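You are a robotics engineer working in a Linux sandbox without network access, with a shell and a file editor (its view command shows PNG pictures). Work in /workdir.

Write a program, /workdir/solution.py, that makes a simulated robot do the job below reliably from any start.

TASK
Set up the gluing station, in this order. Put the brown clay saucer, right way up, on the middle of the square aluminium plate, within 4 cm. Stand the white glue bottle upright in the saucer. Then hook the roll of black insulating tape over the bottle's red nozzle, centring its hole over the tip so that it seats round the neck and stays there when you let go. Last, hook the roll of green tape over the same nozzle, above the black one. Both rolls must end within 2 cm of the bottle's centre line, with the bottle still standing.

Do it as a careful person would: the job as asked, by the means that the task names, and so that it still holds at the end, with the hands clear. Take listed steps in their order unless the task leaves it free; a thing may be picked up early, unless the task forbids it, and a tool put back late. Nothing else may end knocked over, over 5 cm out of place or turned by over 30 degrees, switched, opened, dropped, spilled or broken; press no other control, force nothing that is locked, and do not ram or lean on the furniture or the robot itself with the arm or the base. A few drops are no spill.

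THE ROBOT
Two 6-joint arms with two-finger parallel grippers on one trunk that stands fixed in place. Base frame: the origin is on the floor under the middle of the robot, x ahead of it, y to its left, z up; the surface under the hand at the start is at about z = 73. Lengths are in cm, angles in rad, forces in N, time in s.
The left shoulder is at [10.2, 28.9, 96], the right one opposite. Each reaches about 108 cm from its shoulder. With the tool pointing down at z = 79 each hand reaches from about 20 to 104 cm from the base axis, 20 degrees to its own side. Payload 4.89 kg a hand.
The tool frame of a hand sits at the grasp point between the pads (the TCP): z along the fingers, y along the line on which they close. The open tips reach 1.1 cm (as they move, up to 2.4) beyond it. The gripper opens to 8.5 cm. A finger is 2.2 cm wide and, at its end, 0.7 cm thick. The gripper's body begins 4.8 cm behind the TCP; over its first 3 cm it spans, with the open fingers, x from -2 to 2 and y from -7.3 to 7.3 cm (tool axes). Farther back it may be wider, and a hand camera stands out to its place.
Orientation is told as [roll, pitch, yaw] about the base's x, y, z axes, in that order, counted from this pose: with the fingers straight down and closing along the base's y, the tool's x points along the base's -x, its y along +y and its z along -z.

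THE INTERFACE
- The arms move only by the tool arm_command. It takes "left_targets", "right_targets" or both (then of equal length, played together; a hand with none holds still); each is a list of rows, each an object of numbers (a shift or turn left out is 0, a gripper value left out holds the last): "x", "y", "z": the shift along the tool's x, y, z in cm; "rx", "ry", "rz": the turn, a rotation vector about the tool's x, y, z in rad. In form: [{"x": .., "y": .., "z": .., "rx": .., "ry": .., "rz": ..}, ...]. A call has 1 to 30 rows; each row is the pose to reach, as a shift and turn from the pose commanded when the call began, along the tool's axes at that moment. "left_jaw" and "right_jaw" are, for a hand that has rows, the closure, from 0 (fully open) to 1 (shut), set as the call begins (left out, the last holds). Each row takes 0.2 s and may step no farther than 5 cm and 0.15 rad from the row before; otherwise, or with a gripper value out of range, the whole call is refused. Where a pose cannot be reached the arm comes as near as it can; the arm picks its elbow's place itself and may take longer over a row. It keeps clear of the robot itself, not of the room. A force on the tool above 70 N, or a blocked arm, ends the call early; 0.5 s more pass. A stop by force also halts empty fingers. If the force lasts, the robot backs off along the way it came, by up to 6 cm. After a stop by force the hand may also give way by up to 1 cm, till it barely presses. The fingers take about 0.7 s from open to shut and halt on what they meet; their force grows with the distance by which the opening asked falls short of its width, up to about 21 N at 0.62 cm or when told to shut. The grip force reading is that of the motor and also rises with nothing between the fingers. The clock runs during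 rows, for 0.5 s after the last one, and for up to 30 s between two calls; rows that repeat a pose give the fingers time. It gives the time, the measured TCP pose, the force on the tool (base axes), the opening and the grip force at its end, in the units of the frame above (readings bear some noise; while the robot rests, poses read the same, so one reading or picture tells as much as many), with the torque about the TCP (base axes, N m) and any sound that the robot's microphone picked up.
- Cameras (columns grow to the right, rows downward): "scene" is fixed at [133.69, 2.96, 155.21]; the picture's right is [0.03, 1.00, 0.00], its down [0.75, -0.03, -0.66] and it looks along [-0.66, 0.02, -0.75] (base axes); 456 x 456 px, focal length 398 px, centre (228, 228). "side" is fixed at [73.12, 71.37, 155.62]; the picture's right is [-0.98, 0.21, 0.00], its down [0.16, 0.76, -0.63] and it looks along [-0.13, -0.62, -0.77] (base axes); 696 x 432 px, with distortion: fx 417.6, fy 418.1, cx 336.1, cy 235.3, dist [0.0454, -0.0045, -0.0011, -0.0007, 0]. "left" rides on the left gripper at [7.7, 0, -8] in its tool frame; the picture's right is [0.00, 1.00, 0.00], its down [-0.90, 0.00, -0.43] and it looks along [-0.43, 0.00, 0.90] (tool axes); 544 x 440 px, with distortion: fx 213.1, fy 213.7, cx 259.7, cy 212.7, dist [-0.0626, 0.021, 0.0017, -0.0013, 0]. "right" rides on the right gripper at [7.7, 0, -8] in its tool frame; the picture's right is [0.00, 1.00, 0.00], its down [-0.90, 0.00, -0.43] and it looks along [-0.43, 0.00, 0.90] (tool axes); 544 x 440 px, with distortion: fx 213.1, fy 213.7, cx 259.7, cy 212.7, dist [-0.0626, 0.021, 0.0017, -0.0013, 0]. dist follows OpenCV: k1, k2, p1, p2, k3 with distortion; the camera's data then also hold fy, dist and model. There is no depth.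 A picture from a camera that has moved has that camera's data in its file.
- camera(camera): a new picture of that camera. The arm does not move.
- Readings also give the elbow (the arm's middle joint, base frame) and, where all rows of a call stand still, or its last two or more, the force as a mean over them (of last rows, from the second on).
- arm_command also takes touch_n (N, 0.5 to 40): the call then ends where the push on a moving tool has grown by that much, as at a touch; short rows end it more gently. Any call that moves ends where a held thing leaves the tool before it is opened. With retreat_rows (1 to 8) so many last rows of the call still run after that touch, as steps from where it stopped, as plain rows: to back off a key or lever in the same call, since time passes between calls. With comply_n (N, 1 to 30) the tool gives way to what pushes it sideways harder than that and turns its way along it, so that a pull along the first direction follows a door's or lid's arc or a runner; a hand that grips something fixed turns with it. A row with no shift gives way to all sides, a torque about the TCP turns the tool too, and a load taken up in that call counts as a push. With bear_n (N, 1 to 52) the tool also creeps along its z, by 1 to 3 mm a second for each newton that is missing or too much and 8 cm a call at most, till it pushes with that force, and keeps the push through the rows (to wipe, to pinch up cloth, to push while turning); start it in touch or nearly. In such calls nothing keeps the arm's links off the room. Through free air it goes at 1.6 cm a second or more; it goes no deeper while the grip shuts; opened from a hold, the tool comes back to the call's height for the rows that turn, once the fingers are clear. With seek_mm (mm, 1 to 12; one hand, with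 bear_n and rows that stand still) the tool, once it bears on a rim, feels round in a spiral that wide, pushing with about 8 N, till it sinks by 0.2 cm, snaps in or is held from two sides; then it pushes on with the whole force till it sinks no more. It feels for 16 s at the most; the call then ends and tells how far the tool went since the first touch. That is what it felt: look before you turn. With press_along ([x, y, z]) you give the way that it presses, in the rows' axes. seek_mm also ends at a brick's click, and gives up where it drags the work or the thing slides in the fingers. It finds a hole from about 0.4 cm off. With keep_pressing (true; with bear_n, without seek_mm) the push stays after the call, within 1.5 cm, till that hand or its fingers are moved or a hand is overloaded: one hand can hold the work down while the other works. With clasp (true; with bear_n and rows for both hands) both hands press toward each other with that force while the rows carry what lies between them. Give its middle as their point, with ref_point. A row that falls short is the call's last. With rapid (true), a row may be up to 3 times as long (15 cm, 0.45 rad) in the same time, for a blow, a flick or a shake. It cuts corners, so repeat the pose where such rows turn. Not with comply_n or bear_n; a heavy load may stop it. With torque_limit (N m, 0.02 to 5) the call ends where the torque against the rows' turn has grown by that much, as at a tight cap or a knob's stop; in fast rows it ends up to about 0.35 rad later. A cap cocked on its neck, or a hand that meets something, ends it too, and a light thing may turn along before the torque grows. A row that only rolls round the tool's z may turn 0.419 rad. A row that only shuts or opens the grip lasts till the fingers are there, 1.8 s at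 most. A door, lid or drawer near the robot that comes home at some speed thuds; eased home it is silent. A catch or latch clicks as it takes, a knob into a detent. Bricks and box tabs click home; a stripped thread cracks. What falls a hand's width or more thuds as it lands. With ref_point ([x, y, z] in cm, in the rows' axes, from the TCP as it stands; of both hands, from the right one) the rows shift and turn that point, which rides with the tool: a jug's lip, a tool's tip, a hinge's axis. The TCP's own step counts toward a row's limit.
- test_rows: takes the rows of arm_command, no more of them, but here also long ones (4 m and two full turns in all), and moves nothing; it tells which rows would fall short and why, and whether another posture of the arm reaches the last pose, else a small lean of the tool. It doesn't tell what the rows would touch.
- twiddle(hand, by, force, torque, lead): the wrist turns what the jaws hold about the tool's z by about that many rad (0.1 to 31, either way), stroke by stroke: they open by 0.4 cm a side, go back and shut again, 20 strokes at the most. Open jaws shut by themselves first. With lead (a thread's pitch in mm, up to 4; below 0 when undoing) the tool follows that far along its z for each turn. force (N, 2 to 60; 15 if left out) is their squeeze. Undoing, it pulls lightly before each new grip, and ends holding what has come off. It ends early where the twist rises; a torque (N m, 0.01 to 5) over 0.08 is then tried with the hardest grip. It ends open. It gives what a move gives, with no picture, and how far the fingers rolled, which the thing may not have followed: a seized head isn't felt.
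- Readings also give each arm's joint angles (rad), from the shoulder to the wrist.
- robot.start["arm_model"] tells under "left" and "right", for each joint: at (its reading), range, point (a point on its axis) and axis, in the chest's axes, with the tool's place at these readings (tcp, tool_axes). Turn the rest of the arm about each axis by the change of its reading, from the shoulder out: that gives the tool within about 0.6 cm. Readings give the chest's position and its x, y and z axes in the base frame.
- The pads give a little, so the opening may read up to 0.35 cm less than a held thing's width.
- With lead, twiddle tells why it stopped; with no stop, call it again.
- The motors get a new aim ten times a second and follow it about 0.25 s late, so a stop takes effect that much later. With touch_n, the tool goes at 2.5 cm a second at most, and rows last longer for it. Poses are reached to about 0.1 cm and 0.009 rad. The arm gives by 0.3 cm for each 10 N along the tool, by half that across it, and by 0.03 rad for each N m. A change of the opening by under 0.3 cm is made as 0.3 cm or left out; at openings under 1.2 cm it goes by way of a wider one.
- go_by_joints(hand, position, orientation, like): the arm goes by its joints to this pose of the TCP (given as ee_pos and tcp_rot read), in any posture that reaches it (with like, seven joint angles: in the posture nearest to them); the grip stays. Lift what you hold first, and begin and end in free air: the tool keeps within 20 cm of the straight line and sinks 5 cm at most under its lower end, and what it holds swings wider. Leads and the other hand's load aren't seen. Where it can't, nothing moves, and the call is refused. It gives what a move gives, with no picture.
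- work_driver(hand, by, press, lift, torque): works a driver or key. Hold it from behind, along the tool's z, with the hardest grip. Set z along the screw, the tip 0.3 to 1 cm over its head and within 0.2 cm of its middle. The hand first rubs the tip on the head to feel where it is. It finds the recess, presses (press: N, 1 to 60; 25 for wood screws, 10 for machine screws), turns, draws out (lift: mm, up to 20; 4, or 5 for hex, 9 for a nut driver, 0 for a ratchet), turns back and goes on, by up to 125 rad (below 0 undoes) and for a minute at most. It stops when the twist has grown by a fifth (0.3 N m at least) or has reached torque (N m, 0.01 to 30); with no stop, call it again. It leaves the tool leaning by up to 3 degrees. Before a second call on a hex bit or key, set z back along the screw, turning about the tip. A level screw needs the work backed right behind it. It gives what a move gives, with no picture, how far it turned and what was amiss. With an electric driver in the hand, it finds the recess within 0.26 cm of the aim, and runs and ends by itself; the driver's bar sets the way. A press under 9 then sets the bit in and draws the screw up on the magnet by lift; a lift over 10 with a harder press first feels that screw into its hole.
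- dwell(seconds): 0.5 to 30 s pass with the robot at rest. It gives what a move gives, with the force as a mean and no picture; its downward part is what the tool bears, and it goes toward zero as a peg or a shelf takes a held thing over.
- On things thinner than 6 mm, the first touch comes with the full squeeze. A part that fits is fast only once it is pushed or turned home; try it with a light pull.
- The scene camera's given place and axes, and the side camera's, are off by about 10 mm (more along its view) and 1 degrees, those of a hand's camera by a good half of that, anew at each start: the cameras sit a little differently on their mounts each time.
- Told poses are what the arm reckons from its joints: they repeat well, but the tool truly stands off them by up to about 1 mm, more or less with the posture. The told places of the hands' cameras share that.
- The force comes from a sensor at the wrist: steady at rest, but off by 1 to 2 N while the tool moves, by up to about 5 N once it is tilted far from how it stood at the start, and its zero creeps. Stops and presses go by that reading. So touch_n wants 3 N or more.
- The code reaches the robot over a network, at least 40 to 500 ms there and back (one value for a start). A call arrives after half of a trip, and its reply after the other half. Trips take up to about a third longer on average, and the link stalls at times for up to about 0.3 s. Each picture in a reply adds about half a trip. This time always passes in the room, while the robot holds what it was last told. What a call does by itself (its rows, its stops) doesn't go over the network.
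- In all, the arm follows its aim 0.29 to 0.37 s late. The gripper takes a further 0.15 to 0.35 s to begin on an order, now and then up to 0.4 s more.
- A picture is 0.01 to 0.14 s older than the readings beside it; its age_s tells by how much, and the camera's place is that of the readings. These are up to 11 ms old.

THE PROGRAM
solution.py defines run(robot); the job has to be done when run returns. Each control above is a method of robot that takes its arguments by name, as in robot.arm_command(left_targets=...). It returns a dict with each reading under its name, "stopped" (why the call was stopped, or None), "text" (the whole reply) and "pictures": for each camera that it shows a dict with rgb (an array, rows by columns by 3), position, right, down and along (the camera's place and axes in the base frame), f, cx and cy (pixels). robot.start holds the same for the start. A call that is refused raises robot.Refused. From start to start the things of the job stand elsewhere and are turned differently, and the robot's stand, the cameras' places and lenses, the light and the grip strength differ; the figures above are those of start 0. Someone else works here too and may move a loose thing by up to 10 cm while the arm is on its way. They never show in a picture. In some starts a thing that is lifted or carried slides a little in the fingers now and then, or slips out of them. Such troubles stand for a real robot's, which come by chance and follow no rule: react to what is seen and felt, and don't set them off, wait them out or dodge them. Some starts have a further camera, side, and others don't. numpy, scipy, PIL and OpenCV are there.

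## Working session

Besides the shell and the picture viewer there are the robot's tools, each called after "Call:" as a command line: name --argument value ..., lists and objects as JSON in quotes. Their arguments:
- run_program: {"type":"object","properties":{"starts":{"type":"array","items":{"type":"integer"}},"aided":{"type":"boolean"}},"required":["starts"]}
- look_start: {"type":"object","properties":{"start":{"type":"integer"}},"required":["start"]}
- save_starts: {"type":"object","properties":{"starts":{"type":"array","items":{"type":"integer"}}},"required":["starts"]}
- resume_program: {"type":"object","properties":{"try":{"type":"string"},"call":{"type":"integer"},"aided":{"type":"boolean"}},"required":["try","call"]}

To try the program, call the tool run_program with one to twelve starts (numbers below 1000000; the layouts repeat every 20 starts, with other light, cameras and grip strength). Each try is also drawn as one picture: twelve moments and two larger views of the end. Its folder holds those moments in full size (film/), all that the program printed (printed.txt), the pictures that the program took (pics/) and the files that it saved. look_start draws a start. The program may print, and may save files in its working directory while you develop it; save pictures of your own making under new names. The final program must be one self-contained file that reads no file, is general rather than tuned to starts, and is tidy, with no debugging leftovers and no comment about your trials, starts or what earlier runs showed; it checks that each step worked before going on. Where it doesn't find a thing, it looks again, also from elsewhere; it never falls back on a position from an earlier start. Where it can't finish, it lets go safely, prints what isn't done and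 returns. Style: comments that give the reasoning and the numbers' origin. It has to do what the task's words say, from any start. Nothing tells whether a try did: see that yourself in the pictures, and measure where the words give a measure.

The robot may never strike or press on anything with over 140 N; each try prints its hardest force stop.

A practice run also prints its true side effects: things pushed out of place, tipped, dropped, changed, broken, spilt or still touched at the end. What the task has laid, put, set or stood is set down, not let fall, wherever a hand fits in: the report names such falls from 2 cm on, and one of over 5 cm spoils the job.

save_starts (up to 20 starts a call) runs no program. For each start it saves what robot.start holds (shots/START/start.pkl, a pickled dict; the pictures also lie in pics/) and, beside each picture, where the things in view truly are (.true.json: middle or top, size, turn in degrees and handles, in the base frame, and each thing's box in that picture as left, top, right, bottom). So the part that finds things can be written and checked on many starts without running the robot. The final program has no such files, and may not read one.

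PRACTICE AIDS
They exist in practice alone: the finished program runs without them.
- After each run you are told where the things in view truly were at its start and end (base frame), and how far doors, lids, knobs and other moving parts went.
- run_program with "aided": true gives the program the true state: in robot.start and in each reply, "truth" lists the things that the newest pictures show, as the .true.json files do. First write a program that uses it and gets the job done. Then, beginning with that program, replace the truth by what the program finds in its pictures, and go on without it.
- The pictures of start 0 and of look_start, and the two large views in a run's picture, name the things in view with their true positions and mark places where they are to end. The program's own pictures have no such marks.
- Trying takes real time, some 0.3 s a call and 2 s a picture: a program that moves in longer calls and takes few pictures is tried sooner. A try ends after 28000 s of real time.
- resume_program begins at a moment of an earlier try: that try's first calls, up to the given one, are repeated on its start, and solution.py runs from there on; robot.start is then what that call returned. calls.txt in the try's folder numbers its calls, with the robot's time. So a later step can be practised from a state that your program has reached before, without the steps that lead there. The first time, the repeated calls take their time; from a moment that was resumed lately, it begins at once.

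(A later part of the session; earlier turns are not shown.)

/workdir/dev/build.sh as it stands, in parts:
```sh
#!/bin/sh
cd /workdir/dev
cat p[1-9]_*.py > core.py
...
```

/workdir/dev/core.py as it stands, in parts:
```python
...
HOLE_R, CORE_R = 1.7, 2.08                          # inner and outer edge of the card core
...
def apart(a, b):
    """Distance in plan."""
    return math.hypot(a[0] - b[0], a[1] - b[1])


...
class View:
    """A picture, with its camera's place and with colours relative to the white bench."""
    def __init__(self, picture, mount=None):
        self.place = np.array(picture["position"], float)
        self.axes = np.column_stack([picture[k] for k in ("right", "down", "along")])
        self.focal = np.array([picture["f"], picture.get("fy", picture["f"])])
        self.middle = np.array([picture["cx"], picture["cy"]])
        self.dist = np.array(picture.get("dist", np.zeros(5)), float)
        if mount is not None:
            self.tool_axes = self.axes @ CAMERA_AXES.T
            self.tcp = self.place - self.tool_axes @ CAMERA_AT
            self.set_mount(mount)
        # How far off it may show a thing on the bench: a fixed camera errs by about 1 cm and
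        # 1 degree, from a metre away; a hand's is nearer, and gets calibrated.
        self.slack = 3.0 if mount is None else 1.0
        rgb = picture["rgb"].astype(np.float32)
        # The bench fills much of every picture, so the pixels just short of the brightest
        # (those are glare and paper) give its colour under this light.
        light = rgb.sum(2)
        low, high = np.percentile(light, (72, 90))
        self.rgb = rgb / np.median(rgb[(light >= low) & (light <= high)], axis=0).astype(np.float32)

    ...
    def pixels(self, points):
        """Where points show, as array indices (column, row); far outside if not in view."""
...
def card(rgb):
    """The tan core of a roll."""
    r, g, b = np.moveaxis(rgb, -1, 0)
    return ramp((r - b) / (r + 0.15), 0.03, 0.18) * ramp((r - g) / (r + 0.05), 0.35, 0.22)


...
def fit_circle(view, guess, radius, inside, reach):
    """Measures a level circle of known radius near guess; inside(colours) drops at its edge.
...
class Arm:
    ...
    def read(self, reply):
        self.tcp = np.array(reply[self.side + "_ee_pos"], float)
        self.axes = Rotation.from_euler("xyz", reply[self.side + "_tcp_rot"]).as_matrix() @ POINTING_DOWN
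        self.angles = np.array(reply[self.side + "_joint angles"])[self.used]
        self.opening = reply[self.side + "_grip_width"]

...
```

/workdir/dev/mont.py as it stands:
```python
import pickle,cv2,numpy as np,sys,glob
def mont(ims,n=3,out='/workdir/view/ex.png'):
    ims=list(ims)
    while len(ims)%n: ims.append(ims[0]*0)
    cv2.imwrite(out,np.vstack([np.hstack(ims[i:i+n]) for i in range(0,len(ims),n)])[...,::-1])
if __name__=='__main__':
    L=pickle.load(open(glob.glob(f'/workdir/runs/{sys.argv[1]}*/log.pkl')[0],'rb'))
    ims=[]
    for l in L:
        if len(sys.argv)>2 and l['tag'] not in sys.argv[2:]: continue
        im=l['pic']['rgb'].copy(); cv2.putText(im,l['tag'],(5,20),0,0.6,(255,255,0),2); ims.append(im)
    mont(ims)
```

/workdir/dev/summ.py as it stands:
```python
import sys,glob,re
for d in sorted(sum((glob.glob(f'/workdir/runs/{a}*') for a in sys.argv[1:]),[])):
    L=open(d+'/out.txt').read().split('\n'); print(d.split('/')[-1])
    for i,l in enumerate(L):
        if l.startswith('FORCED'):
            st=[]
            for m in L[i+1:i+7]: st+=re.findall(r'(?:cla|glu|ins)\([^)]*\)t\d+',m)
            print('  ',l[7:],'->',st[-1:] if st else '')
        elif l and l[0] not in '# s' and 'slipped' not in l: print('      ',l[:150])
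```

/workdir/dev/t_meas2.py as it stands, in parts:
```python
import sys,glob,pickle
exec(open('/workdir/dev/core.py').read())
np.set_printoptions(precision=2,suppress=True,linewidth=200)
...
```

Call:
run_program --starts '[40,41,43,44,46,47,49,55]' --aided true

```text
start 40: the program ran to its end; ended at 246 s after 145 calls; force stops 0; side effects: black tape tipped; black tape was dropped, not set down; picture: runs/009_start40/film.png
truly, at the start (base frame, cm): clay saucer middle [78.8, 23.0, 74.2], turned 7.0 degrees; aluminium base plate top [89.1, 0.4, 74.3], turned 0.0 degrees; glue bottle middle [63.3, 36.1, 81.7], turned -119.0 degrees; plant saucer top [78.8, 23.0, 73.5], turned 7.0 degrees; insulating tape middle [62.2, 46.0, 73.9], turned 106.0 degrees; insulating tape middle [75.3, -30.5, 73.9], turned 148.0 degrees; force sensor middle [65.1, -15.4, 75.5], turned 10.0 degrees; adapter flange middle [59.1, -21.6, 74.0], turned 0.0 degrees; thumb nut middle [63.9, -22.6, 73.5], turned 0.0 degrees
truly, at the end (base frame, cm): clay saucer middle [88.5, 0.6, 75.5], turned -13.0 degrees; aluminium base plate top [89.1, 0.4, 74.3], turned 0.0 degrees; glue bottle middle [88.6, 0.7, 83.5], turned -142.0 degrees; plant saucer top [88.5, 0.6, 74.8], turned -13.0 degrees; insulating tape middle [84.9, 4.2, 77.4], turned 34.0 degrees; insulating tape middle [75.3, -30.5, 73.9], turned 148.0 degrees; short wooden stick middle [72.5, -39.7, 73.3], turned to 0.0 degrees (shut 0.0, open 100.0); short wooden stick middle [75.8, -44.8, 73.3], turned to 0.0 degrees (shut 0.0, open 100.0); short wooden stick middle [79.0, -49.8, 73.3], turned -57.0 degrees; adapter flange middle [59.1, -21.6, 74.0], turned 0.0 degrees; thumb nut middle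 [63.9, -22.6, 73.5], turned 0.0 degrees; short wooden stick middle [82.3, -54.8, 73.3], turned to -0.0 degrees (shut 0.0, open 100.0); force sensor middle [65.1, -15.4, 75.5], turned 10.0 degrees; long wooden stick middle [93.5, -72.8, 98.2], turned to -0.0 degrees (shut 0.0, open 100.0); short wooden stick middle [85.5, -59.9, 73.3], turned to -0.0 degrees (shut 0.0, open 100.0); long wooden stick middle [93.5, -72.8, 92.6], turned to -0.0 degrees (shut 0.0, open 100.0)
truly, parts that move: sensor case lid turns from 0 (shut) to 105 (open) degrees: -0 at the start, -0 to -0 on the way, -0 at the end; short wooden stick turns from 0 (shut) to 100 (open) degrees: 0 at the start, 0 to 0 on the way, 0 at the end; short wooden stick turns from 0 (shut) to 100 (open) degrees: 0 at the start, 0 to 0 on the way, 0 at the end; short wooden stick turns from 0 (shut) to 100 (open) degrees: -0 at the start, -0 to -0 on the way, -0 at the end; short wooden stick turns from 0 (shut) to 100 (open) degrees: -0 at the start, -0 to -0 on the way, -0 at the end; vice handle turns from 0 (shut) to 4368 (open) degrees: 708.4 at the start, 708.4 to 708.4 on the way, 708.4 at the end; long wooden stick turns from 0 (shut) to 100 (open) degrees: -0 at the start, -0 to -0 on the way, -0 at the end; long wooden stick turns from 0 (shut) to 100 (open) degrees: -0 at the start, -0 to -0 on the way, -0 at the end
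FORCED ('sau', 'way') 11 / 13 [82.18, 3.82, 80.13]
The saucer: it slipped out of the fingers.
FORCED ('glu', 'way') 4 / 18 [69.92, 25.09, 90.87]
The glue bottle: it slipped out of the fingers.
FORCED ('bla', 'hook') 7 / 9 [88.19, 1.11, 96.61]
The black roll: it slipped out of the fingers.
The black roll: it has been moved.
The black roll: it has been moved.
The black roll: it has been moved.
Not done: the black roll: it is not to be found

start 41: the program ran to its end; ended at 258 s after 147 calls; force stops 0; side effects: none; picture: runs/009_start41/film.png
truly, at the start (base frame, cm): clay saucer middle [70.0, 3.6, 74.2], turned -40.0 degrees; aluminium base plate top [94.1, 0.4, 74.3], turned 0.0 degrees; glue bottle middle [83.7, 22.0, 81.7], turned -121.0 degrees; plant saucer top [70.0, 3.6, 73.5], turned -40.0 degrees; insulating tape middle [80.1, 37.6, 73.9], turned 14.0 degrees; insulating tape middle [94.1, -42.0, 73.9], turned 174.0 degrees; adapter flange middle [64.1, -21.6, 74.0], turned 0.0 degrees; force sensor middle [70.1, -15.4, 75.5], turned 10.0 degrees; thumb nut middle [68.9, -22.6, 73.5], turned 0.0 degrees
truly, at the end (base frame, cm): clay saucer middle [76.1, 4.6, 75.0], turned -30.0 degrees; aluminium base plate top [94.1, 0.4, 74.3], turned 0.0 degrees; glue bottle middle [83.7, 22.0, 81.7], turned -121.0 degrees; plant saucer top [76.2, 4.6, 74.2], turned -30.0 degrees; insulating tape middle [80.1, 37.6, 73.9], turned 14.0 degrees; insulating tape middle [94.1, -42.0, 73.9], turned 174.0 degrees; short wooden stick middle [77.5, -39.7, 73.3], turned to 0.0 degrees (shut 0.0, open 100.0); short wooden stick middle [80.8, -44.8, 73.3], turned to 0.0 degrees (shut 0.0, open 100.0); adapter flange middle [64.1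, -21.6, 74.0], turned 0.0 degrees; short wooden stick middle [84.0, -49.8, 73.3], turned -57.0 degrees; thumb nut middle [68.9, -22.6, 73.5], turned 0.0 degrees; short wooden stick middle [87.3, -54.8, 73.3], turned to -0.0 degrees (shut 0.0, open 100.0); force sensor middle [70.1, -15.4, 75.5], turned 10.0 degrees
truly, parts that move: short wooden stick turns from 0 (shut) to 100 (open) degrees: 0 at the start, 0 to 0 on the way, 0 at the end; short wooden stick turns from 0 (shut) to 100 (open) degrees: 0 at the start, 0 to 0 on the way, 0 at the end; short wooden stick turns from 0 (shut) to 100 (open) degrees: -0 at the start, -0 to -0 on the way, -0 at the end; short wooden stick turns from 0 (shut) to 100 (open) degrees: -0 at the start, -0 to -0 on the way, -0 at the end
The saucer: it has been moved.
FORCED ('sau', 'way') 4 / 14 [78.02, 9.16, 80.2]
The saucer: it slipped out of the fingers.
The saucer: it has been moved.
The saucer: it has been moved.
The saucer: it has been moved.
The saucer: it has been moved.
The saucer: it has been moved.
The saucer: it has been moved.
The saucer: it has been moved.
The saucer: it has been moved.
Not done: the saucer: every try failed

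start 43: the program ran to its end; ended at 254 s after 155 calls; force stops 0; side effects: none; picture: runs/009_start43/film.png
truly, at the start (base frame, cm): clay saucer middle [65.5, 11.6, 74.2], turned 38.0 degrees; aluminium base plate top [94.1, 5.4, 74.3], turned 0.0 degrees; glue bottle middle [84.9, 35.3, 81.7], turned -70.0 degrees; plant saucer top [65.5, 11.6, 73.5], turned 38.0 degrees; insulating tape middle [77.7, 44.8, 73.9], turned 44.0 degrees; insulating tape middle [65.5, -34.1, 73.9], turned -17.0 degrees; adapter flange middle [64.1, -16.6, 74.0], turned 0.0 degrees; force sensor middle [70.1, -10.4, 75.5], turned 10.0 degrees; thumb nut middle [68.9, -17.6, 73.5], turned 0.0 degrees
truly, at the end (base frame, cm): clay saucer middle [93.9, 5.0, 75.5], turned 10.0 degrees; aluminium base plate top [94.1, 5.4, 74.3], turned 0.0 degrees; glue bottle middle [93.7, 4.6, 83.5], turned -88.0 degrees; plant saucer top [93.9, 5.0, 74.8], turned 10.0 degrees; insulating tape middle [93.8, 4.6, 87.8], turned 29.0 degrees; insulating tape middle [93.9, 4.8, 89.7], turned 2.0 degrees; short wooden stick middle [77.5, -34.7, 73.3], turned to 0.0 degrees (shut 0.0, open 100.0); short wooden stick middle [80.8, -39.8, 73.3], turned to 0.0 degrees (shut 0.0, open 100.0); short wooden stick middle [84.0, -44.8, 73.3], turned -57.0 degrees; short wooden stick middle [87.3, -49.8, 73.3], turned to -0.0 degrees (shut 0.0, open 100.0); adapter flange middle [64.1, -16.6, 74.0], turned 0.0 degrees; thumb nut middle [68.9, -17.6, 73.5], turned 0.0 degrees; long wooden stick middle [98.5, -67.8, 103.8], turned 0.0 degrees; long wooden stick middle [98.5, -67.8, 98.2], turned to -0.0 degrees (shut 0.0, open 100.0)
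truly, parts that move: short wooden stick turns from 0 (shut) to 100 (open) degrees: 0 at the start, 0 to 0 on the way, 0 at the end; short wooden stick turns from 0 (shut) to 100 (open) degrees: 0 at the start, 0 to 0 on the way, 0 at the end; short wooden stick turns from 0 (shut) to 100 (open) degrees: -0 at the start, -0 to -0 on the way, -0 at the end; short wooden stick turns from 0 (shut) to 100 (open) degrees: -0 at the start, -0 to -0 on the way, -0 at the end; long wooden stick turns from 0 (shut) to 100 (open) degrees: -0 at the start, -0 to -0 on the way, -0 at the end; short wooden stick turns from 0 (shut) to 100 (open) degrees: 0 at the start, 0 to 0 on the way, 0 at the end; sensor case lid turns from 0 (shut) to 105 (open) degrees: -0 at the start, -0 to -0 on the way, -0 at the end; vice handle turns from 0 (shut) to 4368 (open) degrees: 708.4 at the start, 708.4 to 708.4 on the way, 708.4 at the end
FORCED ('sau', 'way') 7 / 14 [82.21, 3.33, 80.02]
The saucer: it slipped out of the fingers.
FORCED ('glu', 'way') 7 / 14 [84.12, 17.47, 90.92]
The glue bottle: it slipped out of the fingers.
FORCED ('bla', 'way') 3 / 14 [80.78, 29.08, 78.28]
The black roll: it slipped out of the fingers.
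FORCED ('gre', 'hook') 7 / 9 [93.31, 4.21, 96.51]
The green roll: it slipped out of the fingers.

start 44: the program ran to its end; ended at 296 s after 194 calls; force stops 0; side effects: none; picture: runs/009_start44/film.png
truly, at the start (base frame, cm): clay saucer middle [74.0, 11.3, 74.2], turned 11.0 degrees; aluminium base plate top [94.1, 5.4, 74.3], turned 0.0 degrees; glue bottle middle [93.7, 28.9, 81.7], turned 105.0 degrees; plant saucer top [74.0, 11.3, 73.5], turned 11.0 degrees; insulating tape middle [72.8, 38.0, 73.9], turned -22.0 degrees; insulating tape middle [73.0, -31.0, 73.9], turned 133.0 degrees; adapter flange middle [64.1, -16.6, 74.0], turned 0.0 degrees; force sensor middle [70.1, -10.4, 75.5], turned 10.0 degrees; thumb nut middle [68.9, -17.6, 73.5], turned 0.0 degrees
truly, at the end (base frame, cm): clay saucer middle [93.6, 5.6, 75.5], turned 2.0 degrees; aluminium base plate top [94.1, 5.4, 74.3], turned 0.0 degrees; glue bottle middle [93.6, 5.3, 83.5], turned 89.0 degrees; plant saucer top [93.6, 5.6, 74.8], turned 2.0 degrees; insulating tape middle [93.6, 5.3, 87.8], turned -55.0 degrees; insulating tape middle [93.6, 5.3, 89.7], turned 133.0 degrees; short wooden stick middle [77.7, -34.8, 73.3], turned to 0.0 degrees (shut 0.0, open 100.0); short wooden stick middle [80.9, -39.8, 73.3], turned to 0.0 degrees (shut 0.0, open 100.0); short wooden stick middle [84.1, -44.9, 73.3], turned -57.0 degrees; short wooden stick middle [87.4, -49.9, 73.3], turned to -0.0 degrees (shut 0.0, open 100.0); adapter flange middle [64.1, -16.6, 74.0], turned 0.0 degrees; thumb nut middle [68.9, -17.6, 73.5], turned 0.0 degrees; long wooden stick middle [98.5, -67.8, 103.8], turned 0.0 degrees
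truly, parts that move: short wooden stick turns from 0 (shut) to 100 (open) degrees: 0 at the start, 0 to 0 on the way, 0 at the end; short wooden stick turns from 0 (shut) to 100 (open) degrees: 0 at the start, 0 to 0 on the way, 0 at the end; short wooden stick turns from 0 (shut) to 100 (open) degrees: -0 at the start, -0 to -0 on the way, -0 at the end; short wooden stick turns from 0 (shut) to 100 (open) degrees: -0 at the start, -0 to -0 on the way, -0 at the end; vice handle turns from 0 (shut) to 4368 (open) degrees: 708.4 at the start, 708.4 to 708.4 on the way, 708.4 at the end; long wooden stick turns from 0 (shut) to 100 (open) degrees: -0 at the start, -0 to -0 on the way, -0 at the end; sensor case lid turns from 0 (shut) to 105 (open) degrees: -0 at the start, -0 to -0 on the way, -0 at the end; long wooden stick turns from 0 (shut) to 100 (open) degrees: -0 at the start, -0 to -0 on the way, -0 at the end
FORCED ('sau', 'way') 9 / 12 [87.67, 8.34, 80.12]
The saucer: it slipped out of the fingers.
FORCED ('glu', 'way') 3 / 12 [87.64, 20.53, 90.9]
The glue bottle: it slipped out of the fingers.
FORCED ('bla', 'hook') 3 / 9 [90.28, 8.32, 96.4]
The black roll: it slipped out of the fingers.
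The black roll: it has been moved.
FORCED ('gre', 'hook') 3 / 9 [90.62, 1.8, 96.57]
The green roll: it slipped out of the fingers.

start 46: the program ran to its end; ended at 261 s after 138 calls; force stops 0; side effects: black tape tipped; black tape was dropped, not set down; picture: runs/009_start46/film.png
truly, at the start (base frame, cm): clay saucer middle [62.6, -5.0, 74.2], turned 3.0 degrees; aluminium base plate top [84.1, -4.6, 74.3], turned 0.0 degrees; glue bottle middle [59.5, 37.6, 81.7], turned -63.0 degrees; plant saucer top [62.6, -5.0, 73.5], turned 3.0 degrees; insulating tape middle [76.4, 40.4, 73.9], turned -122.0 degrees; insulating tape middle [83.0, -37.3, 73.9], turned 31.0 degrees; force sensor middle [60.1, -20.4, 75.5], turned 10.0 degrees; adapter flange middle [54.1, -26.6, 74.0], turned 0.0 degrees; thumb nut middle [58.9, -27.6, 73.5], turned 0.0 degrees
truly, at the end (base frame, cm): clay saucer middle [83.9, -4.8, 75.5], turned 51.0 degrees; aluminium base plate top [84.1, -4.6, 74.3], turned 0.0 degrees; glue bottle middle [83.9, -5.0, 83.5], turned -89.0 degrees; plant saucer top [83.9, -4.8, 74.8], turned 51.0 degrees; insulating tape middle [77.2, 5.4, 77.4], turned 127.0 degrees; insulating tape middle [83.0, -37.3, 73.9], turned 31.0 degrees; short wooden stick middle [67.5, -44.7, 73.3], turned to 0.0 degrees (shut 0.0, open 100.0); short wooden stick middle [70.8, -49.8, 73.3], turned to 0.0 degrees (shut 0.0, open 100.0); short wooden stick middle [74.0, -54.8, 73.3], turned -57.0 degrees; thumb nut middle [58.9, -27.6, 73.5], turned 0.0 degrees; adapter flange middle [54.1, -26.6, 74.0], turned 0.0 degrees; short wooden stick middle [77.3, -59.8, 73.3], turned to -0.0 degrees (shut 0.0, open 100.0); force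 sensor middle [60.1, -20.4, 75.5], turned 10.0 degrees; short wooden stick middle [80.5, -64.9, 73.3], turned to -0.0 degrees (shut 0.0, open 100.0); long wooden stick middle [88.5, -77.8, 92.6], turned to -0.0 degrees (shut 0.0, open 100.0)
truly, parts that move: sensor case lid turns from 0 (shut) to 105 (open) degrees: -0 at the start, -0 to -0 on the way, -0 at the end; short wooden stick turns from 0 (shut) to 100 (open) degrees: 0 at the start, 0 to 0 on the way, 0 at the end; short wooden stick turns from 0 (shut) to 100 (open) degrees: 0 at the start, 0 to 0 on the way, 0 at the end; short wooden stick turns from 0 (shut) to 100 (open) degrees: -0 at the start, -0 to -0 on the way, -0 at the end; short wooden stick turns from 0 (shut) to 100 (open) degrees: -0 at the start, -0 to -0 on the way, -0 at the end; long wooden stick turns from 0 (shut) to 100 (open) degrees: -0 at the start, -0 to -0 on the way, -0 at the end; long wooden stick turns from 0 (shut) to 100 (open) degrees: -0 at the start, -0 to -0 on the way, -0 at the end; long wooden stick turns from 0 (shut) to 100 (open) degrees: -0 at the start, -0 to -0 on the way, -0 at the end
The saucer: it has been moved.
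FORCED ('sau', 'way') 12 / 14 [77.75, -0.98, 79.98]
The saucer: it slipped out of the fingers.
FORCED ('glu', 'way') 10 / 22 [69.74, 16.85, 90.9]
The glue bottle: it slipped out of the fingers.
FORCED ('bla', 'hook') 4 / 9 [83.51, -4.76, 96.5]
The black roll: it slipped out of the fingers.
Not done: the black roll: it is not to be found

start 47: the program ran to its end; ended at 180 s after 97 calls; force stops 0; side effects: none; picture: runs/009_start47/film.png
truly, at the start (base frame, cm): clay saucer middle [66.2, 26.2, 74.2], turned 7.0 degrees; aluminium base plate top [89.1, -4.6, 74.3], turned 0.0 degrees; glue bottle middle [94.0, 42.7, 81.7], turned -65.0 degrees; plant saucer top [66.2, 26.2, 73.5], turned 7.0 degrees; insulating tape middle [73.5, 41.2, 73.9], turned -44.0 degrees; insulating tape middle [68.2, -8.0, 73.9], turned -37.0 degrees; force sensor middle [65.1, -20.4, 75.5], turned 10.0 degrees
truly, at the end (base frame, cm): clay saucer middle [73.5, 10.9, 75.2], turned 18.0 degrees; aluminium base plate top [89.1, -4.6, 74.3], turned 0.0 degrees; glue bottle middle [94.0, 42.7, 81.7], turned -65.0 degrees; plant saucer top [73.6, 10.8, 74.5], turned 18.0 degrees; insulating tape middle [73.5, 41.2, 73.9], turned -44.0 degrees; insulating tape middle [68.2, -8.0, 73.9], turned -37.0 degrees; short wooden stick middle [72.5, -44.7, 73.3], turned to 0.0 degrees (shut 0.0, open 100.0); short wooden stick middle [75.8, -49.8, 73.3], turned to 0.0 degrees (shut 0.0, open 100.0); adapter flange middle [59.1, -26.6, 74.0], turned 0.0 degrees; thumb nut middle [63.9, -27.6, 73.5], turned 0.0 degrees; short wooden stick middle [79.0, -54.8, 73.3], turned -57.0 degrees; force sensor middle [65.1, -20.4, 75.5], turned 10.0 degrees; short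 wooden stick middle [82.3, -59.8, 73.3], turned to -0.0 degrees (shut 0.0, open 100.0)
truly, parts that move: sensor case lid turns from 0 (shut) to 105 (open) degrees: -0 at the start, -0 to -0 on the way, -0 at the end; short wooden stick turns from 0 (shut) to 100 (open) degrees: 0 at the start, 0 to 0 on the way, 0 at the end; short wooden stick turns from 0 (shut) to 100 (open) degrees: 0 at the start, 0 to 0 on the way, 0 at the end; short wooden stick turns from 0 (shut) to 100 (open) degrees: 0 at the start, 0 to 0 on the way, 0 at the end; short wooden stick turns from 0 (shut) to 100 (open) degrees: -0 at the start, -0 to -0 on the way, -0 at the end; short wooden stick turns from 0 (shut) to 100 (open) degrees: -0 at the start, -0 to -0 on the way, -0 at the end; vice handle turns from 0 (shut) to 4368 (open) degrees: 708.4 at the start, 708.4 to 708.4 on the way, 708.4 at the end; vice jaw slides from 0 (shut) to 36 (open) mm: 5.9 at the start, 5.9 to 5.9 on the way, 5.9 at the end
The saucer: it has been moved.
FORCED ('sau', 'way') 7 / 18 [72.53, 10.44, 80.12]
The saucer: it slipped out of the fingers.
The saucer: it has been moved.
The saucer: it has been moved.
The saucer: it has been moved.
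The saucer: it has been moved.
The saucer: it has been moved.
The saucer: it has been moved.
The saucer: it has been moved.
The saucer: it has been moved.
Not done: the saucer: every try failed

start 49: the program ran to its end; ended at 169 s after 91 calls; force stops 0; side effects: none; picture: runs/009_start49/film.png
truly, at the start (base frame, cm): clay saucer middle [63.2, 10.3, 74.2], turned -42.0 degrees; aluminium base plate top [89.1, 0.4, 74.3], turned 0.0 degrees; glue bottle middle [75.9, 37.3, 81.7], turned 98.0 degrees; plant saucer top [63.2, 10.3, 73.5], turned -42.0 degrees; insulating tape middle [69.6, 54.5, 73.9], turned 143.0 degrees; insulating tape middle [76.3, -23.2, 73.9], turned -75.0 degrees; force sensor middle [65.1, -15.4, 75.5], turned 10.0 degrees; adapter flange middle [59.1, -21.6, 74.0], turned 0.0 degrees
truly, at the end (base frame, cm): clay saucer middle [74.9, 5.3, 75.5], turned -57.0 degrees; aluminium base plate top [89.1, 0.4, 74.3], turned 0.0 degrees; glue bottle middle [75.9, 37.3, 81.7], turned 98.0 degrees; plant saucer top [75.1, 5.3, 74.8], turned -57.0 degrees; insulating tape middle [69.6, 54.5, 73.9], turned 143.0 degrees; insulating tape middle [76.3, -23.2, 73.9], turned -75.0 degrees; short wooden stick middle [72.5, -39.7, 73.3], turned to 0.0 degrees (shut 0.0, open 100.0); short wooden stick middle [75.8, -44.8, 73.3], turned to 0.0 degrees (shut 0.0, open 100.0); short wooden stick middle [79.0, -49.8, 73.3], turned -57.0 degrees; adapter flange middle [59.1, -21.6, 74.0], turned 0.0 degrees; thumb nut middle [63.9, -22.6, 73.5], turned 0.0 degrees; short wooden stick middle [82.3, -54.8, 73.3], turned to -0.0 degrees (shut 0.0, open 100.0); force sensor middle [65.1, -15.4, 75.5], turned 10.0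 degrees; long wooden stick middle [93.5, -72.8, 98.2], turned to -0.0 degrees (shut 0.0, open 100.0); short wooden stick middle [85.5, -59.9, 73.3], turned to -0.0 degrees (shut 0.0, open 100.0); long wooden stick middle [93.5, -72.8, 92.6], turned to -0.0 degrees (shut 0.0, open 100.0)
truly, parts that move: sensor case lid turns from 0 (shut) to 105 (open) degrees: -0 at the start, -0 to -0 on the way, -0 at the end; short wooden stick turns from 0 (shut) to 100 (open) degrees: 0 at the start, 0 to 0 on the way, 0 at the end; short wooden stick turns from 0 (shut) to 100 (open) degrees: 0 at the start, 0 to 0 on the way, 0 at the end; short wooden stick turns from 0 (shut) to 100 (open) degrees: -0 at the start, -0 to -0 on the way, -0 at the end; short wooden stick turns from 0 (shut) to 100 (open) degrees: -0 at the start, -0 to -0 on the way, -0 at the end; vice handle turns from 0 (shut) to 4368 (open) degrees: 708.4 at the start, 708.4 to 708.4 on the way, 708.4 at the end; long wooden stick turns from 0 (shut) to 100 (open) degrees: -0 at the start, -0 to -0 on the way, -0 at the end; long wooden stick turns from 0 (shut) to 100 (open) degrees: -0 at the start, -0 to -0 on the way, -0 at the end
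FORCED ('sau', 'way') 6 / 14 [75.47, 5.68, 80.02]
The saucer: it slipped out of the fingers.
The saucer: it has been moved.
The saucer: it has been moved.
The saucer: it has been moved.
The saucer: it has been moved.
The saucer: it has been moved.
The saucer: it has been moved.
The saucer: it has been moved.
The saucer: it has been moved.
The saucer: it has been moved.
Not done: the saucer: every try failed

start 55: the program ran to its end; ended at 191 s after 87 calls; force stops 0; side effects: none; picture: runs/009_start55/film.png
truly, at the start (base frame, cm): clay saucer middle [69.5, 15.1, 74.2], turned 91.0 degrees; aluminium base plate top [94.1, 0.4, 74.3], turned 0.0 degrees; glue bottle middle [67.1, 27.9, 81.7], turned -68.0 degrees; plant saucer top [69.5, 15.1, 73.5], turned 91.0 degrees; insulating tape middle [66.0, 46.6, 73.9], turned 69.0 degrees; insulating tape middle [76.9, -29.6, 73.9], turned -113.0 degrees; force sensor middle [70.1, -15.4, 75.5], turned 10.0 degrees; adapter flange middle [64.1, -21.6, 74.0], turned 0.0 degrees; thumb nut middle [68.9, -22.6, 73.5], turned 0.0 degrees
truly, at the end (base frame, cm): clay saucer middle [78.4, 9.7, 75.2], turned 104.0 degrees; aluminium base plate top [94.1, 0.4, 74.3], turned 0.0 degrees; glue bottle middle [67.1, 27.9, 81.7], turned -68.0 degrees; plant saucer top [78.5, 9.7, 74.5], turned 104.0 degrees; insulating tape middle [66.0, 46.6, 73.9], turned 69.0 degrees; insulating tape middle [76.9, -29.6, 73.9], turned -113.0 degrees; short wooden stick middle [77.5, -39.7, 73.3], turned to 0.0 degrees (shut 0.0, open 100.0); short wooden stick middle [80.8, -44.8, 73.3], turned to 0.0 degrees (shut 0.0, open 100.0); adapter flange middle [64.1, -21.6, 74.0], turned 0.0 degrees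; short wooden stick middle [84.0, -49.8, 73.3], turned -57.0 degrees; thumb nut middle [68.9, -22.6, 73.5], turned 0.0 degrees; short wooden stick middle [87.3, -54.8, 73.3], turned to -0.0 degrees (shut 0.0, open 100.0); force sensor middle [70.1, -15.4, 75.5], turned 10.0 degrees
truly, parts that move: short wooden stick turns from 0 (shut) to 100 (open) degrees: 0 at the start, 0 to 0 on the way, 0 at the end; short wooden stick turns from 0 (shut) to 100 (open) degrees: 0 at the start, 0 to 0 on the way, 0 at the end; short wooden stick turns from 0 (shut) to 100 (open) degrees: -0 at the start, -0 to -0 on the way, -0 at the end; short wooden stick turns from 0 (shut) to 100 (open) degrees: -0 at the start, -0 to -0 on the way, -0 at the end
FORCED ('sau', 'way') 3 / 14 [74.45, 7.22, 80.03]
The saucer: it slipped out of the fingers.
The saucer: it has been moved.
The saucer: it has been moved.
The saucer: it has been moved.
The saucer: it has been moved.
The saucer: it has been moved.
The saucer: it has been moved.
The saucer: it has been moved.
The saucer: it has been moved.
The saucer: it has been moved.
Not done: the saucer: every try failed
```

```bash
cd /workdir; python3 dev/summ.py 009
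```

```text
009_start40
   ('sau', 'way') 11 / 13 [82.18, 3.82, 80.13] -> ['cla(88.6, 0.6, 75.5)t0']
   ('glu', 'way') 4 / 18 [69.92, 25.09, 90.87] -> ['glu(66.6, 30.9, 81.7)t0']
   ('bla', 'hook') 7 / 9 [88.19, 1.11, 96.61] -> ['ins(84.9, 4.2, 77.4)t140']
       The black roll: it has been moved.
       The black roll: it has been moved.
       The black roll: it has been moved.
       Not done: the black roll: it is not to be found
009_start41
       The saucer: it has been moved.
   ('sau', 'way') 4 / 14 [78.02, 9.16, 80.2] -> ['cla(76.1, 4.6, 75.0)t8']
       The saucer: it has been moved.
       The saucer: it has been moved.
       The saucer: it has been moved.
       The saucer: it has been moved.
       The saucer: it has been moved.
       The saucer: it has been moved.
       The saucer: it has been moved.
       The saucer: it has been moved.
       Not done: the saucer: every try failed
009_start43
   ('sau', 'way') 7 / 14 [82.21, 3.33, 80.02] -> ['cla(82.1, 8.7, 75.5)t0']
   ('glu', 'way') 7 / 14 [84.12, 17.47, 90.92] -> ['glu(85.3, 24.1, 81.7)t0']
   ('bla', 'way') 3 / 14 [80.78, 29.08, 78.28] -> ['ins(78.9, 38.5, 73.9)t0']
   ('gre', 'hook') 7 / 9 [93.31, 4.21, 96.51] -> ['ins(93.9, 4.8, 89.7)t2']
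009_start44
   ('sau', 'way') 9 / 12 [87.67, 8.34, 80.12] -> ['cla(93.6, 5.6, 75.5)t0']
   ('glu', 'way') 3 / 12 [87.64, 20.53, 90.9] -> ['glu(91.1, 24.3, 81.8)t0']
   ('bla', 'hook') 3 / 9 [90.28, 8.32, 96.4] -> ['ins(84.4, 14.2, 75.2)t0']
       The black roll: it has been moved.
   ('gre', 'hook') 3 / 9 [90.62, 1.8, 96.57] -> ['ins(85.8, -3.9, 75.2)t0']
009_start46
       The saucer: it has been moved.
   ('sau', 'way') 12 / 14 [77.75, -0.98, 79.98] -> ['cla(83.9, -4.8, 75.5)t0']
   ('glu', 'way') 10 / 22 [69.74, 16.85, 90.9] -> ['glu(67.7, 21.3, 81.7)t0']
   ('bla', 'hook') 4 / 9 [83.51, -4.76, 96.5] -> ['ins(77.2, 5.4, 77.4)t90']
       Not done: the black roll: it is not to be found
009_start47
       The saucer: it has been moved.
   ('sau', 'way') 7 / 18 [72.53, 10.44, 80.12] -> ['cla(73.5, 10.9, 75.2)t11']
       The saucer: it has been moved.
       The saucer: it has been moved.
       The saucer: it has been moved.
       The saucer: it has been moved.
       The saucer: it has been moved.
       The saucer: it has been moved.
       The saucer: it has been moved.
       The saucer: it has been moved.
       Not done: the saucer: every try failed
009_start49
   ('sau', 'way') 6 / 14 [75.47, 5.68, 80.02] -> ['cla(74.9, 5.3, 75.5)t14']
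       The saucer: it has been moved.
       The saucer: it has been moved.
       The saucer: it has been moved.
       The saucer: it has been moved.
       The saucer: it has been moved.
       The saucer: it has been moved.
       The saucer: it has been moved.
       The saucer: it has been moved.
       The saucer: it has been moved.
       Not done: the saucer: every try failed
009_start55
   ('sau', 'way') 3 / 14 [74.45, 7.22, 80.03] -> ['cla(78.4, 9.7, 75.2)t11']
       The saucer: it has been moved.
       The saucer: it has been moved.
       The saucer: it has been moved.
       The saucer: it has been moved.
       The saucer: it has been moved.
       The saucer: it has been moved.
       The saucer: it has been moved.
       The saucer: it has been moved.
       The saucer: it has been moved.
       Not done: the saucer: every try failed
```

```bash
cd /workdir; python3 - <<'EOF'
import sys; sys.path.insert(0,'/workdir/dev')
import pickle,cv2,numpy as np
exec(open('/workdir/dev/core.py').read())
from mont import mont
ims=[]
for s,c in ((40,(84.9,4.2,77.4)),(46,(77.2,5.4,77.4))):
    D=pickle.load(open(f'/workdir/runs/009_start{s}/log.pkl','rb'))
    i=[k for k,l in enumerate(D['log']) if 'hook' in l['who']][-1]
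    L=D['log'][i+1:]
    seen=set(); n=0
    for l in L:
        key=(l['cam'],tuple(np.round(np.array(l['pic']['position'])/3)))
        if key in seen: continue
        seen.add(key)
        v=View(l['pic'],D['mounts'].get(l['cam'])); u=v.pixels(np.array(c)); r=int(9*v.focal[0]/np.linalg.norm(c-v.place))
        im=cv2.getRectSubPix(l['pic']['rgb'],(2*r,2*r),tuple(map(float,u))); im=cv2.resize(im,(240,240),interpolation=cv2.INTER_CUBIC)
        cv2.putText(im,l['cam']+str(l['n']),(3,14),0,.5,(255,255,0)); ims.append(im); n+=1
        if n==12: break
    while len(ims)%6: ims.append(ims[0]*0)
mont(ims,6)
EOF
grep -A14 "bla', 'hook" runs/009_start44/out.txt | cut -c1-140 | tail -5;  grep -B8 "black roll: it has been" runs/009_start44/out.txt | cut -c1-140
```

```text
#91 t142.8 l stand_at<find n10 [80.13, 22.09, 104.0] w8.48 Fz1.0  
#92 pic left find 
#93 t145.7 l stand_at<find n10 [59.97, 46.04, 106.0] w8.48 Fz0.8  
#94 t148.4 r stand_at<find n10 [79.98, -22.02, 103.94] w8.51 Fz1.2  
#95 pic right find 
#122 pic left watch<_spy_watch 
#123 t191.0 dwell 
#124 pic left watch<_spy_watch 
    watch black roll [84.46 14.25 67.91]
    choose left [-79. -43.] bearing -19
#125 t194.4 l travel<pick n12 [84.3, 14.81, 80.84] w8.48 Fz1.3  
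#126 pic left watch<_spy_watch 
    watch black roll None
The black roll: it has been moved.
```

View /workdir/view/ex.png

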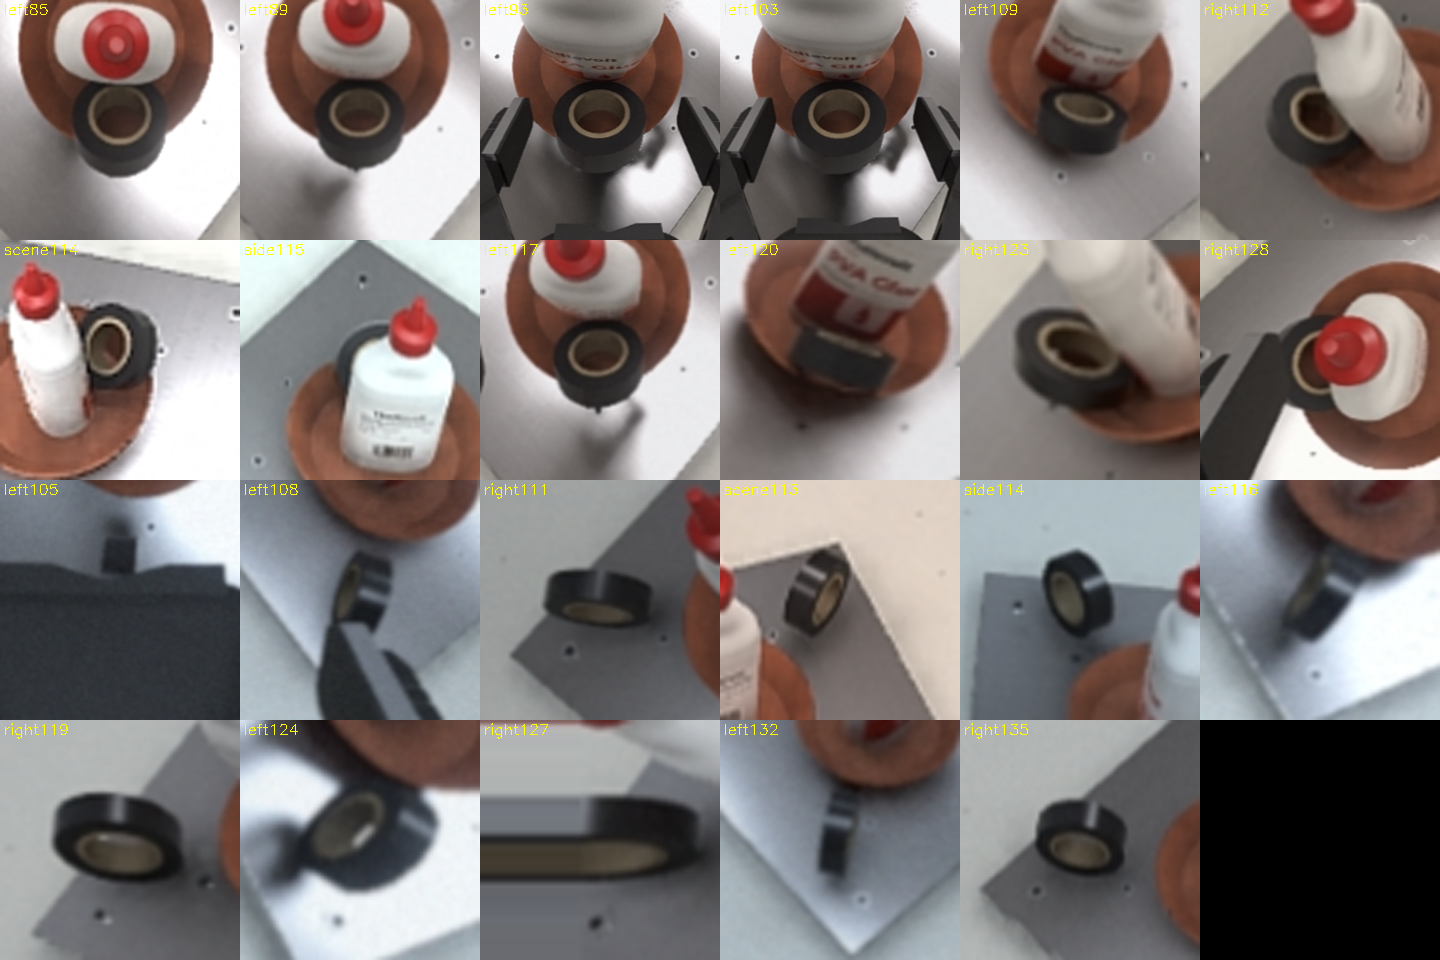

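```bash
cd /workdir; python3 - <<'EOF'
import glob,re
import numpy as np
for d in sorted(glob.glob('runs/00[6789]*')):
    last={}; tcp=None; held=False; o=[]
    for l in open(d+'/out.txt'):
        m=re.match(r'#\d+ t([\d.]+) ([lr]) (\S*) n\d+ \[(.*?)\] w([\d.]+)',l)
        if m:
            tcp=np.array(eval(m.group(4))); who=m.group(3)
            if 'set_opening<pick' in who: held=True
            if 'travel' in who: held=False
        for k,p in re.findall(r'(cla|glu|ins)\((.*?)\)t',l):
            p=np.array(eval(p))
            if k=='ins': k='blk' if p[1]>12 else 'grn'
            if k in last and not held and 1<np.linalg.norm(p-last[k])<11 and abs(p[2]-last[k][2])<.2: o.append(f"{k} by {np.linalg.norm(p-last[k]):.1f} hand at {np.linalg.norm(tcp-last[k]):.0f} ({who})")
            last[k]=p
    if o: print(d[5:],o)
EOF
cat > dev/t_core.py <<'EOF'
import sys,glob,pickle
exec(open('/workdir/dev/core.py').read())
np.set_printoptions(precision=2,suppress=True,linewidth=200)
yel=lambda c:np.minimum(c[...,0],c[...,1])-c[...,2]
def A(v,g):
    r,_=fit_circle(v,g,CORE_R,lambda rgb: card(rgb)*rgb[...,0],1.0); return fit_circle(v,r,CORE_R,lambda c:c[...,0],.3)
def B(v,g): return fit_circle(v,g,CORE_R,yel,1.0)
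def C(v,g):
    r,_=fit_circle(v,g,CORE_R,yel,1.0); return fit_circle(v,r,CORE_R,lambda c:np.minimum(c[...,0],.7)+2*yel(c),.3)
def Dd(v,g): return fit_circle(v,g,CORE_R,lambda c:np.minimum(c[...,0],.6)+2*yel(c),1.0)
E={}; rng=np.random.default_rng(0)
for d in sorted(sum((glob.glob(f'/workdir/runs/{a}*') for a in sys.argv[1:]),[])):
    D=pickle.load(open(d+'/log.pkl','rb'))
    for l in D['log']:
        if l['cam'] not in D['mounts'] or not l['truth']: continue
        T=[t for t in l['truth'] if t['name']=='insulating tape']; v=None
        T.sort(key=lambda t:-t['centre'][2])
        for t in T:
            c=np.array(t['centre'],float); c[2]+=.95; pl=np.array(l['pic']['position'])
            if apart(c,pl)>3.5 or pl[2]<c[2]: continue
            if t['tilt']>5: break
            v=View(l['pic'],D['mounts'][l['cam']]); D_=v.place[2]-c[2]
            k=('far' if D_>28 else 'mid' if D_>17 else 'near')+('bench' if c[2]<75.3 else 'plate' if c[2]<76.5 else 'held' if c[2]<86 else 'high')
            g=c+np.r_[rng.uniform(-.6,.6,2),0]
            for n,f in (('A',A),('B',B),('C',C),('D',Dd)):
                m,sh=f(v,g); E.setdefault((k,n),[]).append(np.r_[m-c,sh])
            break
for k,e in sorted(E.items()):
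    e=np.array(e); print(k,len(e),'z',np.percentile(e[:,2],(0,5,50,95,100)),'xy',np.percentile(np.hypot(e[:,0],e[:,1]),(50,100)),'share',np.percentile(e[:,3],(0,5)))
EOF
python3 dev/t_core.py 006 007 008 009
```

```text
007_start14 ['cla by 7.5 hand at 12 (pick)']
007_start2 ['cla by 6.6 hand at 11 (pick)']
007_start3 ['cla by 7.3 hand at 12 (pick)']
008_start22 ['cla by 6.2 hand at 12 (pick)', 'cla by 1.0 hand at 12 (pick)']
008_start26 ['grn by 6.4 hand at 6 (pick)', 'grn by 1.3 hand at 8 (pick)']
008_start32 ['cla by 6.4 hand at 12 (pick)', 'cla by 2.3 hand at 8 (pick)']
009_start41 ['cla by 5.7 hand at 11 (pick)']
009_start46 ['cla by 8.7 hand at 12 (pick)']
009_start47 ['cla by 5.7 hand at 12 (pick)']
('farbench', 'A') 51 z [0.03 0.13 0.54 1.12 1.26] xy [0.14 0.35] share [1. 1.]
('farbench', 'B') 51 z [0.85 0.98 1.57 2.08 3.05] xy [0.14 0.35] share [0.44 0.71]
('farbench', 'C') 51 z [0.17 0.35 0.91 1.61 1.91] xy [0.14 0.35] share [1. 1.]
('farbench', 'D') 51 z [0.39 0.66 1.25 1.92 2.39] xy [0.13 0.35] share [1. 1.]
('farplate', 'A') 5 z [-7.98 -7.66 -6.32 -2.16 -1.31] xy [0.09 0.38] share [0.82 0.82]
('farplate', 'B') 5 z [0.   0.   0.   0.75 0.94] xy [0.48 0.58] share [0. 0.]
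('farplate', 'C') 5 z [0.63 0.67 0.87 1.38 1.44] xy [0.16 0.17] share [1. 1.]
('farplate', 'D') 5 z [1.01 1.11 1.53 2.26 2.35] xy [0.17 0.2 ] share [1. 1.]
('midbench', 'A') 48 z [-0.28 -0.18 -0.01  0.22  0.38] xy [0.09 0.24] share [1. 1.]
('midbench', 'B') 48 z [-0.01  0.07  0.36  0.85  1.  ] xy [0.1  0.26] share [0.91 0.98]
('midbench', 'C') 48 z [-0.07 -0.01  0.24  0.57  0.63] xy [0.09 0.25] share [1. 1.]
('midbench', 'D') 48 z [0.05 0.14 0.41 0.74 0.82] xy [0.09 0.25] share [1. 1.]
('midhigh', 'A') 38 z [-0.32 -0.2  -0.08  0.1   0.14] xy [0.11 0.19] share [1. 1.]
('midhigh', 'B') 38 z [-0.01  0.02  0.27  0.5   0.67] xy [0.1  0.18] share [0.46 0.66]
('midhigh', 'C') 38 z [-0.12 -0.07  0.14  0.39  0.43] xy [0.1  0.19] share [1. 1.]
('midhigh', 'D') 38 z [-0.03  0.02  0.27  0.56  0.63] xy [0.1  0.19] share [1. 1.]
('nearbench', 'A') 76 z [-0.25 -0.05  0.05  0.15  0.2 ] xy [0.09 0.22] share [1. 1.]
('nearbench', 'B') 76 z [-0.03  0.01  0.16  0.4   0.5 ] xy [0.09 0.22] share [0.77 1.  ]
('nearbench', 'C') 76 z [-0.12  0.04  0.15  0.3   0.4 ] xy [0.09 0.22] share [1. 1.]
('nearbench', 'D') 76 z [-0.05  0.12  0.23  0.4   0.52] xy [0.09 0.22] share [1. 1.]
('nearheld', 'A') 34 z [-0.11 -0.08  0.01  0.13  0.19] xy [0.1  0.19] share [1. 1.]
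('nearheld', 'B') 34 z [-0.05 -0.05  0.09  0.26  0.27] xy [0.1  0.19] share [0.7 0.9]
('nearheld', 'C') 34 z [-0.04 -0.03  0.09  0.21  0.23] xy [0.1  0.19] share [1. 1.]
('nearheld', 'D') 34 z [-0.01  0.01  0.14  0.25  0.31] xy [0.09 0.2 ] share [1. 1.]
('nearhigh', 'A') 82 z [-0.34 -0.09  0.02  0.14  0.19] xy [0.1  0.23] share [1. 1.]
('nearhigh', 'B') 82 z [-0.13 -0.06  0.13  0.28  0.32] xy [0.11 0.24] share [0.7  0.98]
('nearhigh', 'C') 82 z [-0.19 -0.03  0.1   0.23  0.28] xy [0.11 0.24] share [1. 1.]
('nearhigh', 'D') 82 z [-0.13  0.02  0.15  0.27  0.34] xy [0.11 0.24] share [1. 1.]
('nearplate', 'A') 7 z [-0.15 -0.13  0.11  0.15  0.16] xy [0.12 0.14] share [1. 1.]
('nearplate', 'B') 7 z [0.13 0.14 0.17 0.23 0.24] xy [0.12 0.15] share [0.93 0.95]
('nearplate', 'C') 7 z [0.04 0.04 0.2  0.24 0.24] xy [0.11 0.15] share [1. 1.]
('nearplate', 'D') 7 z [0.11 0.11 0.28 0.4  0.4 ] xy [0.11 0.14] share [1. 1.]
```

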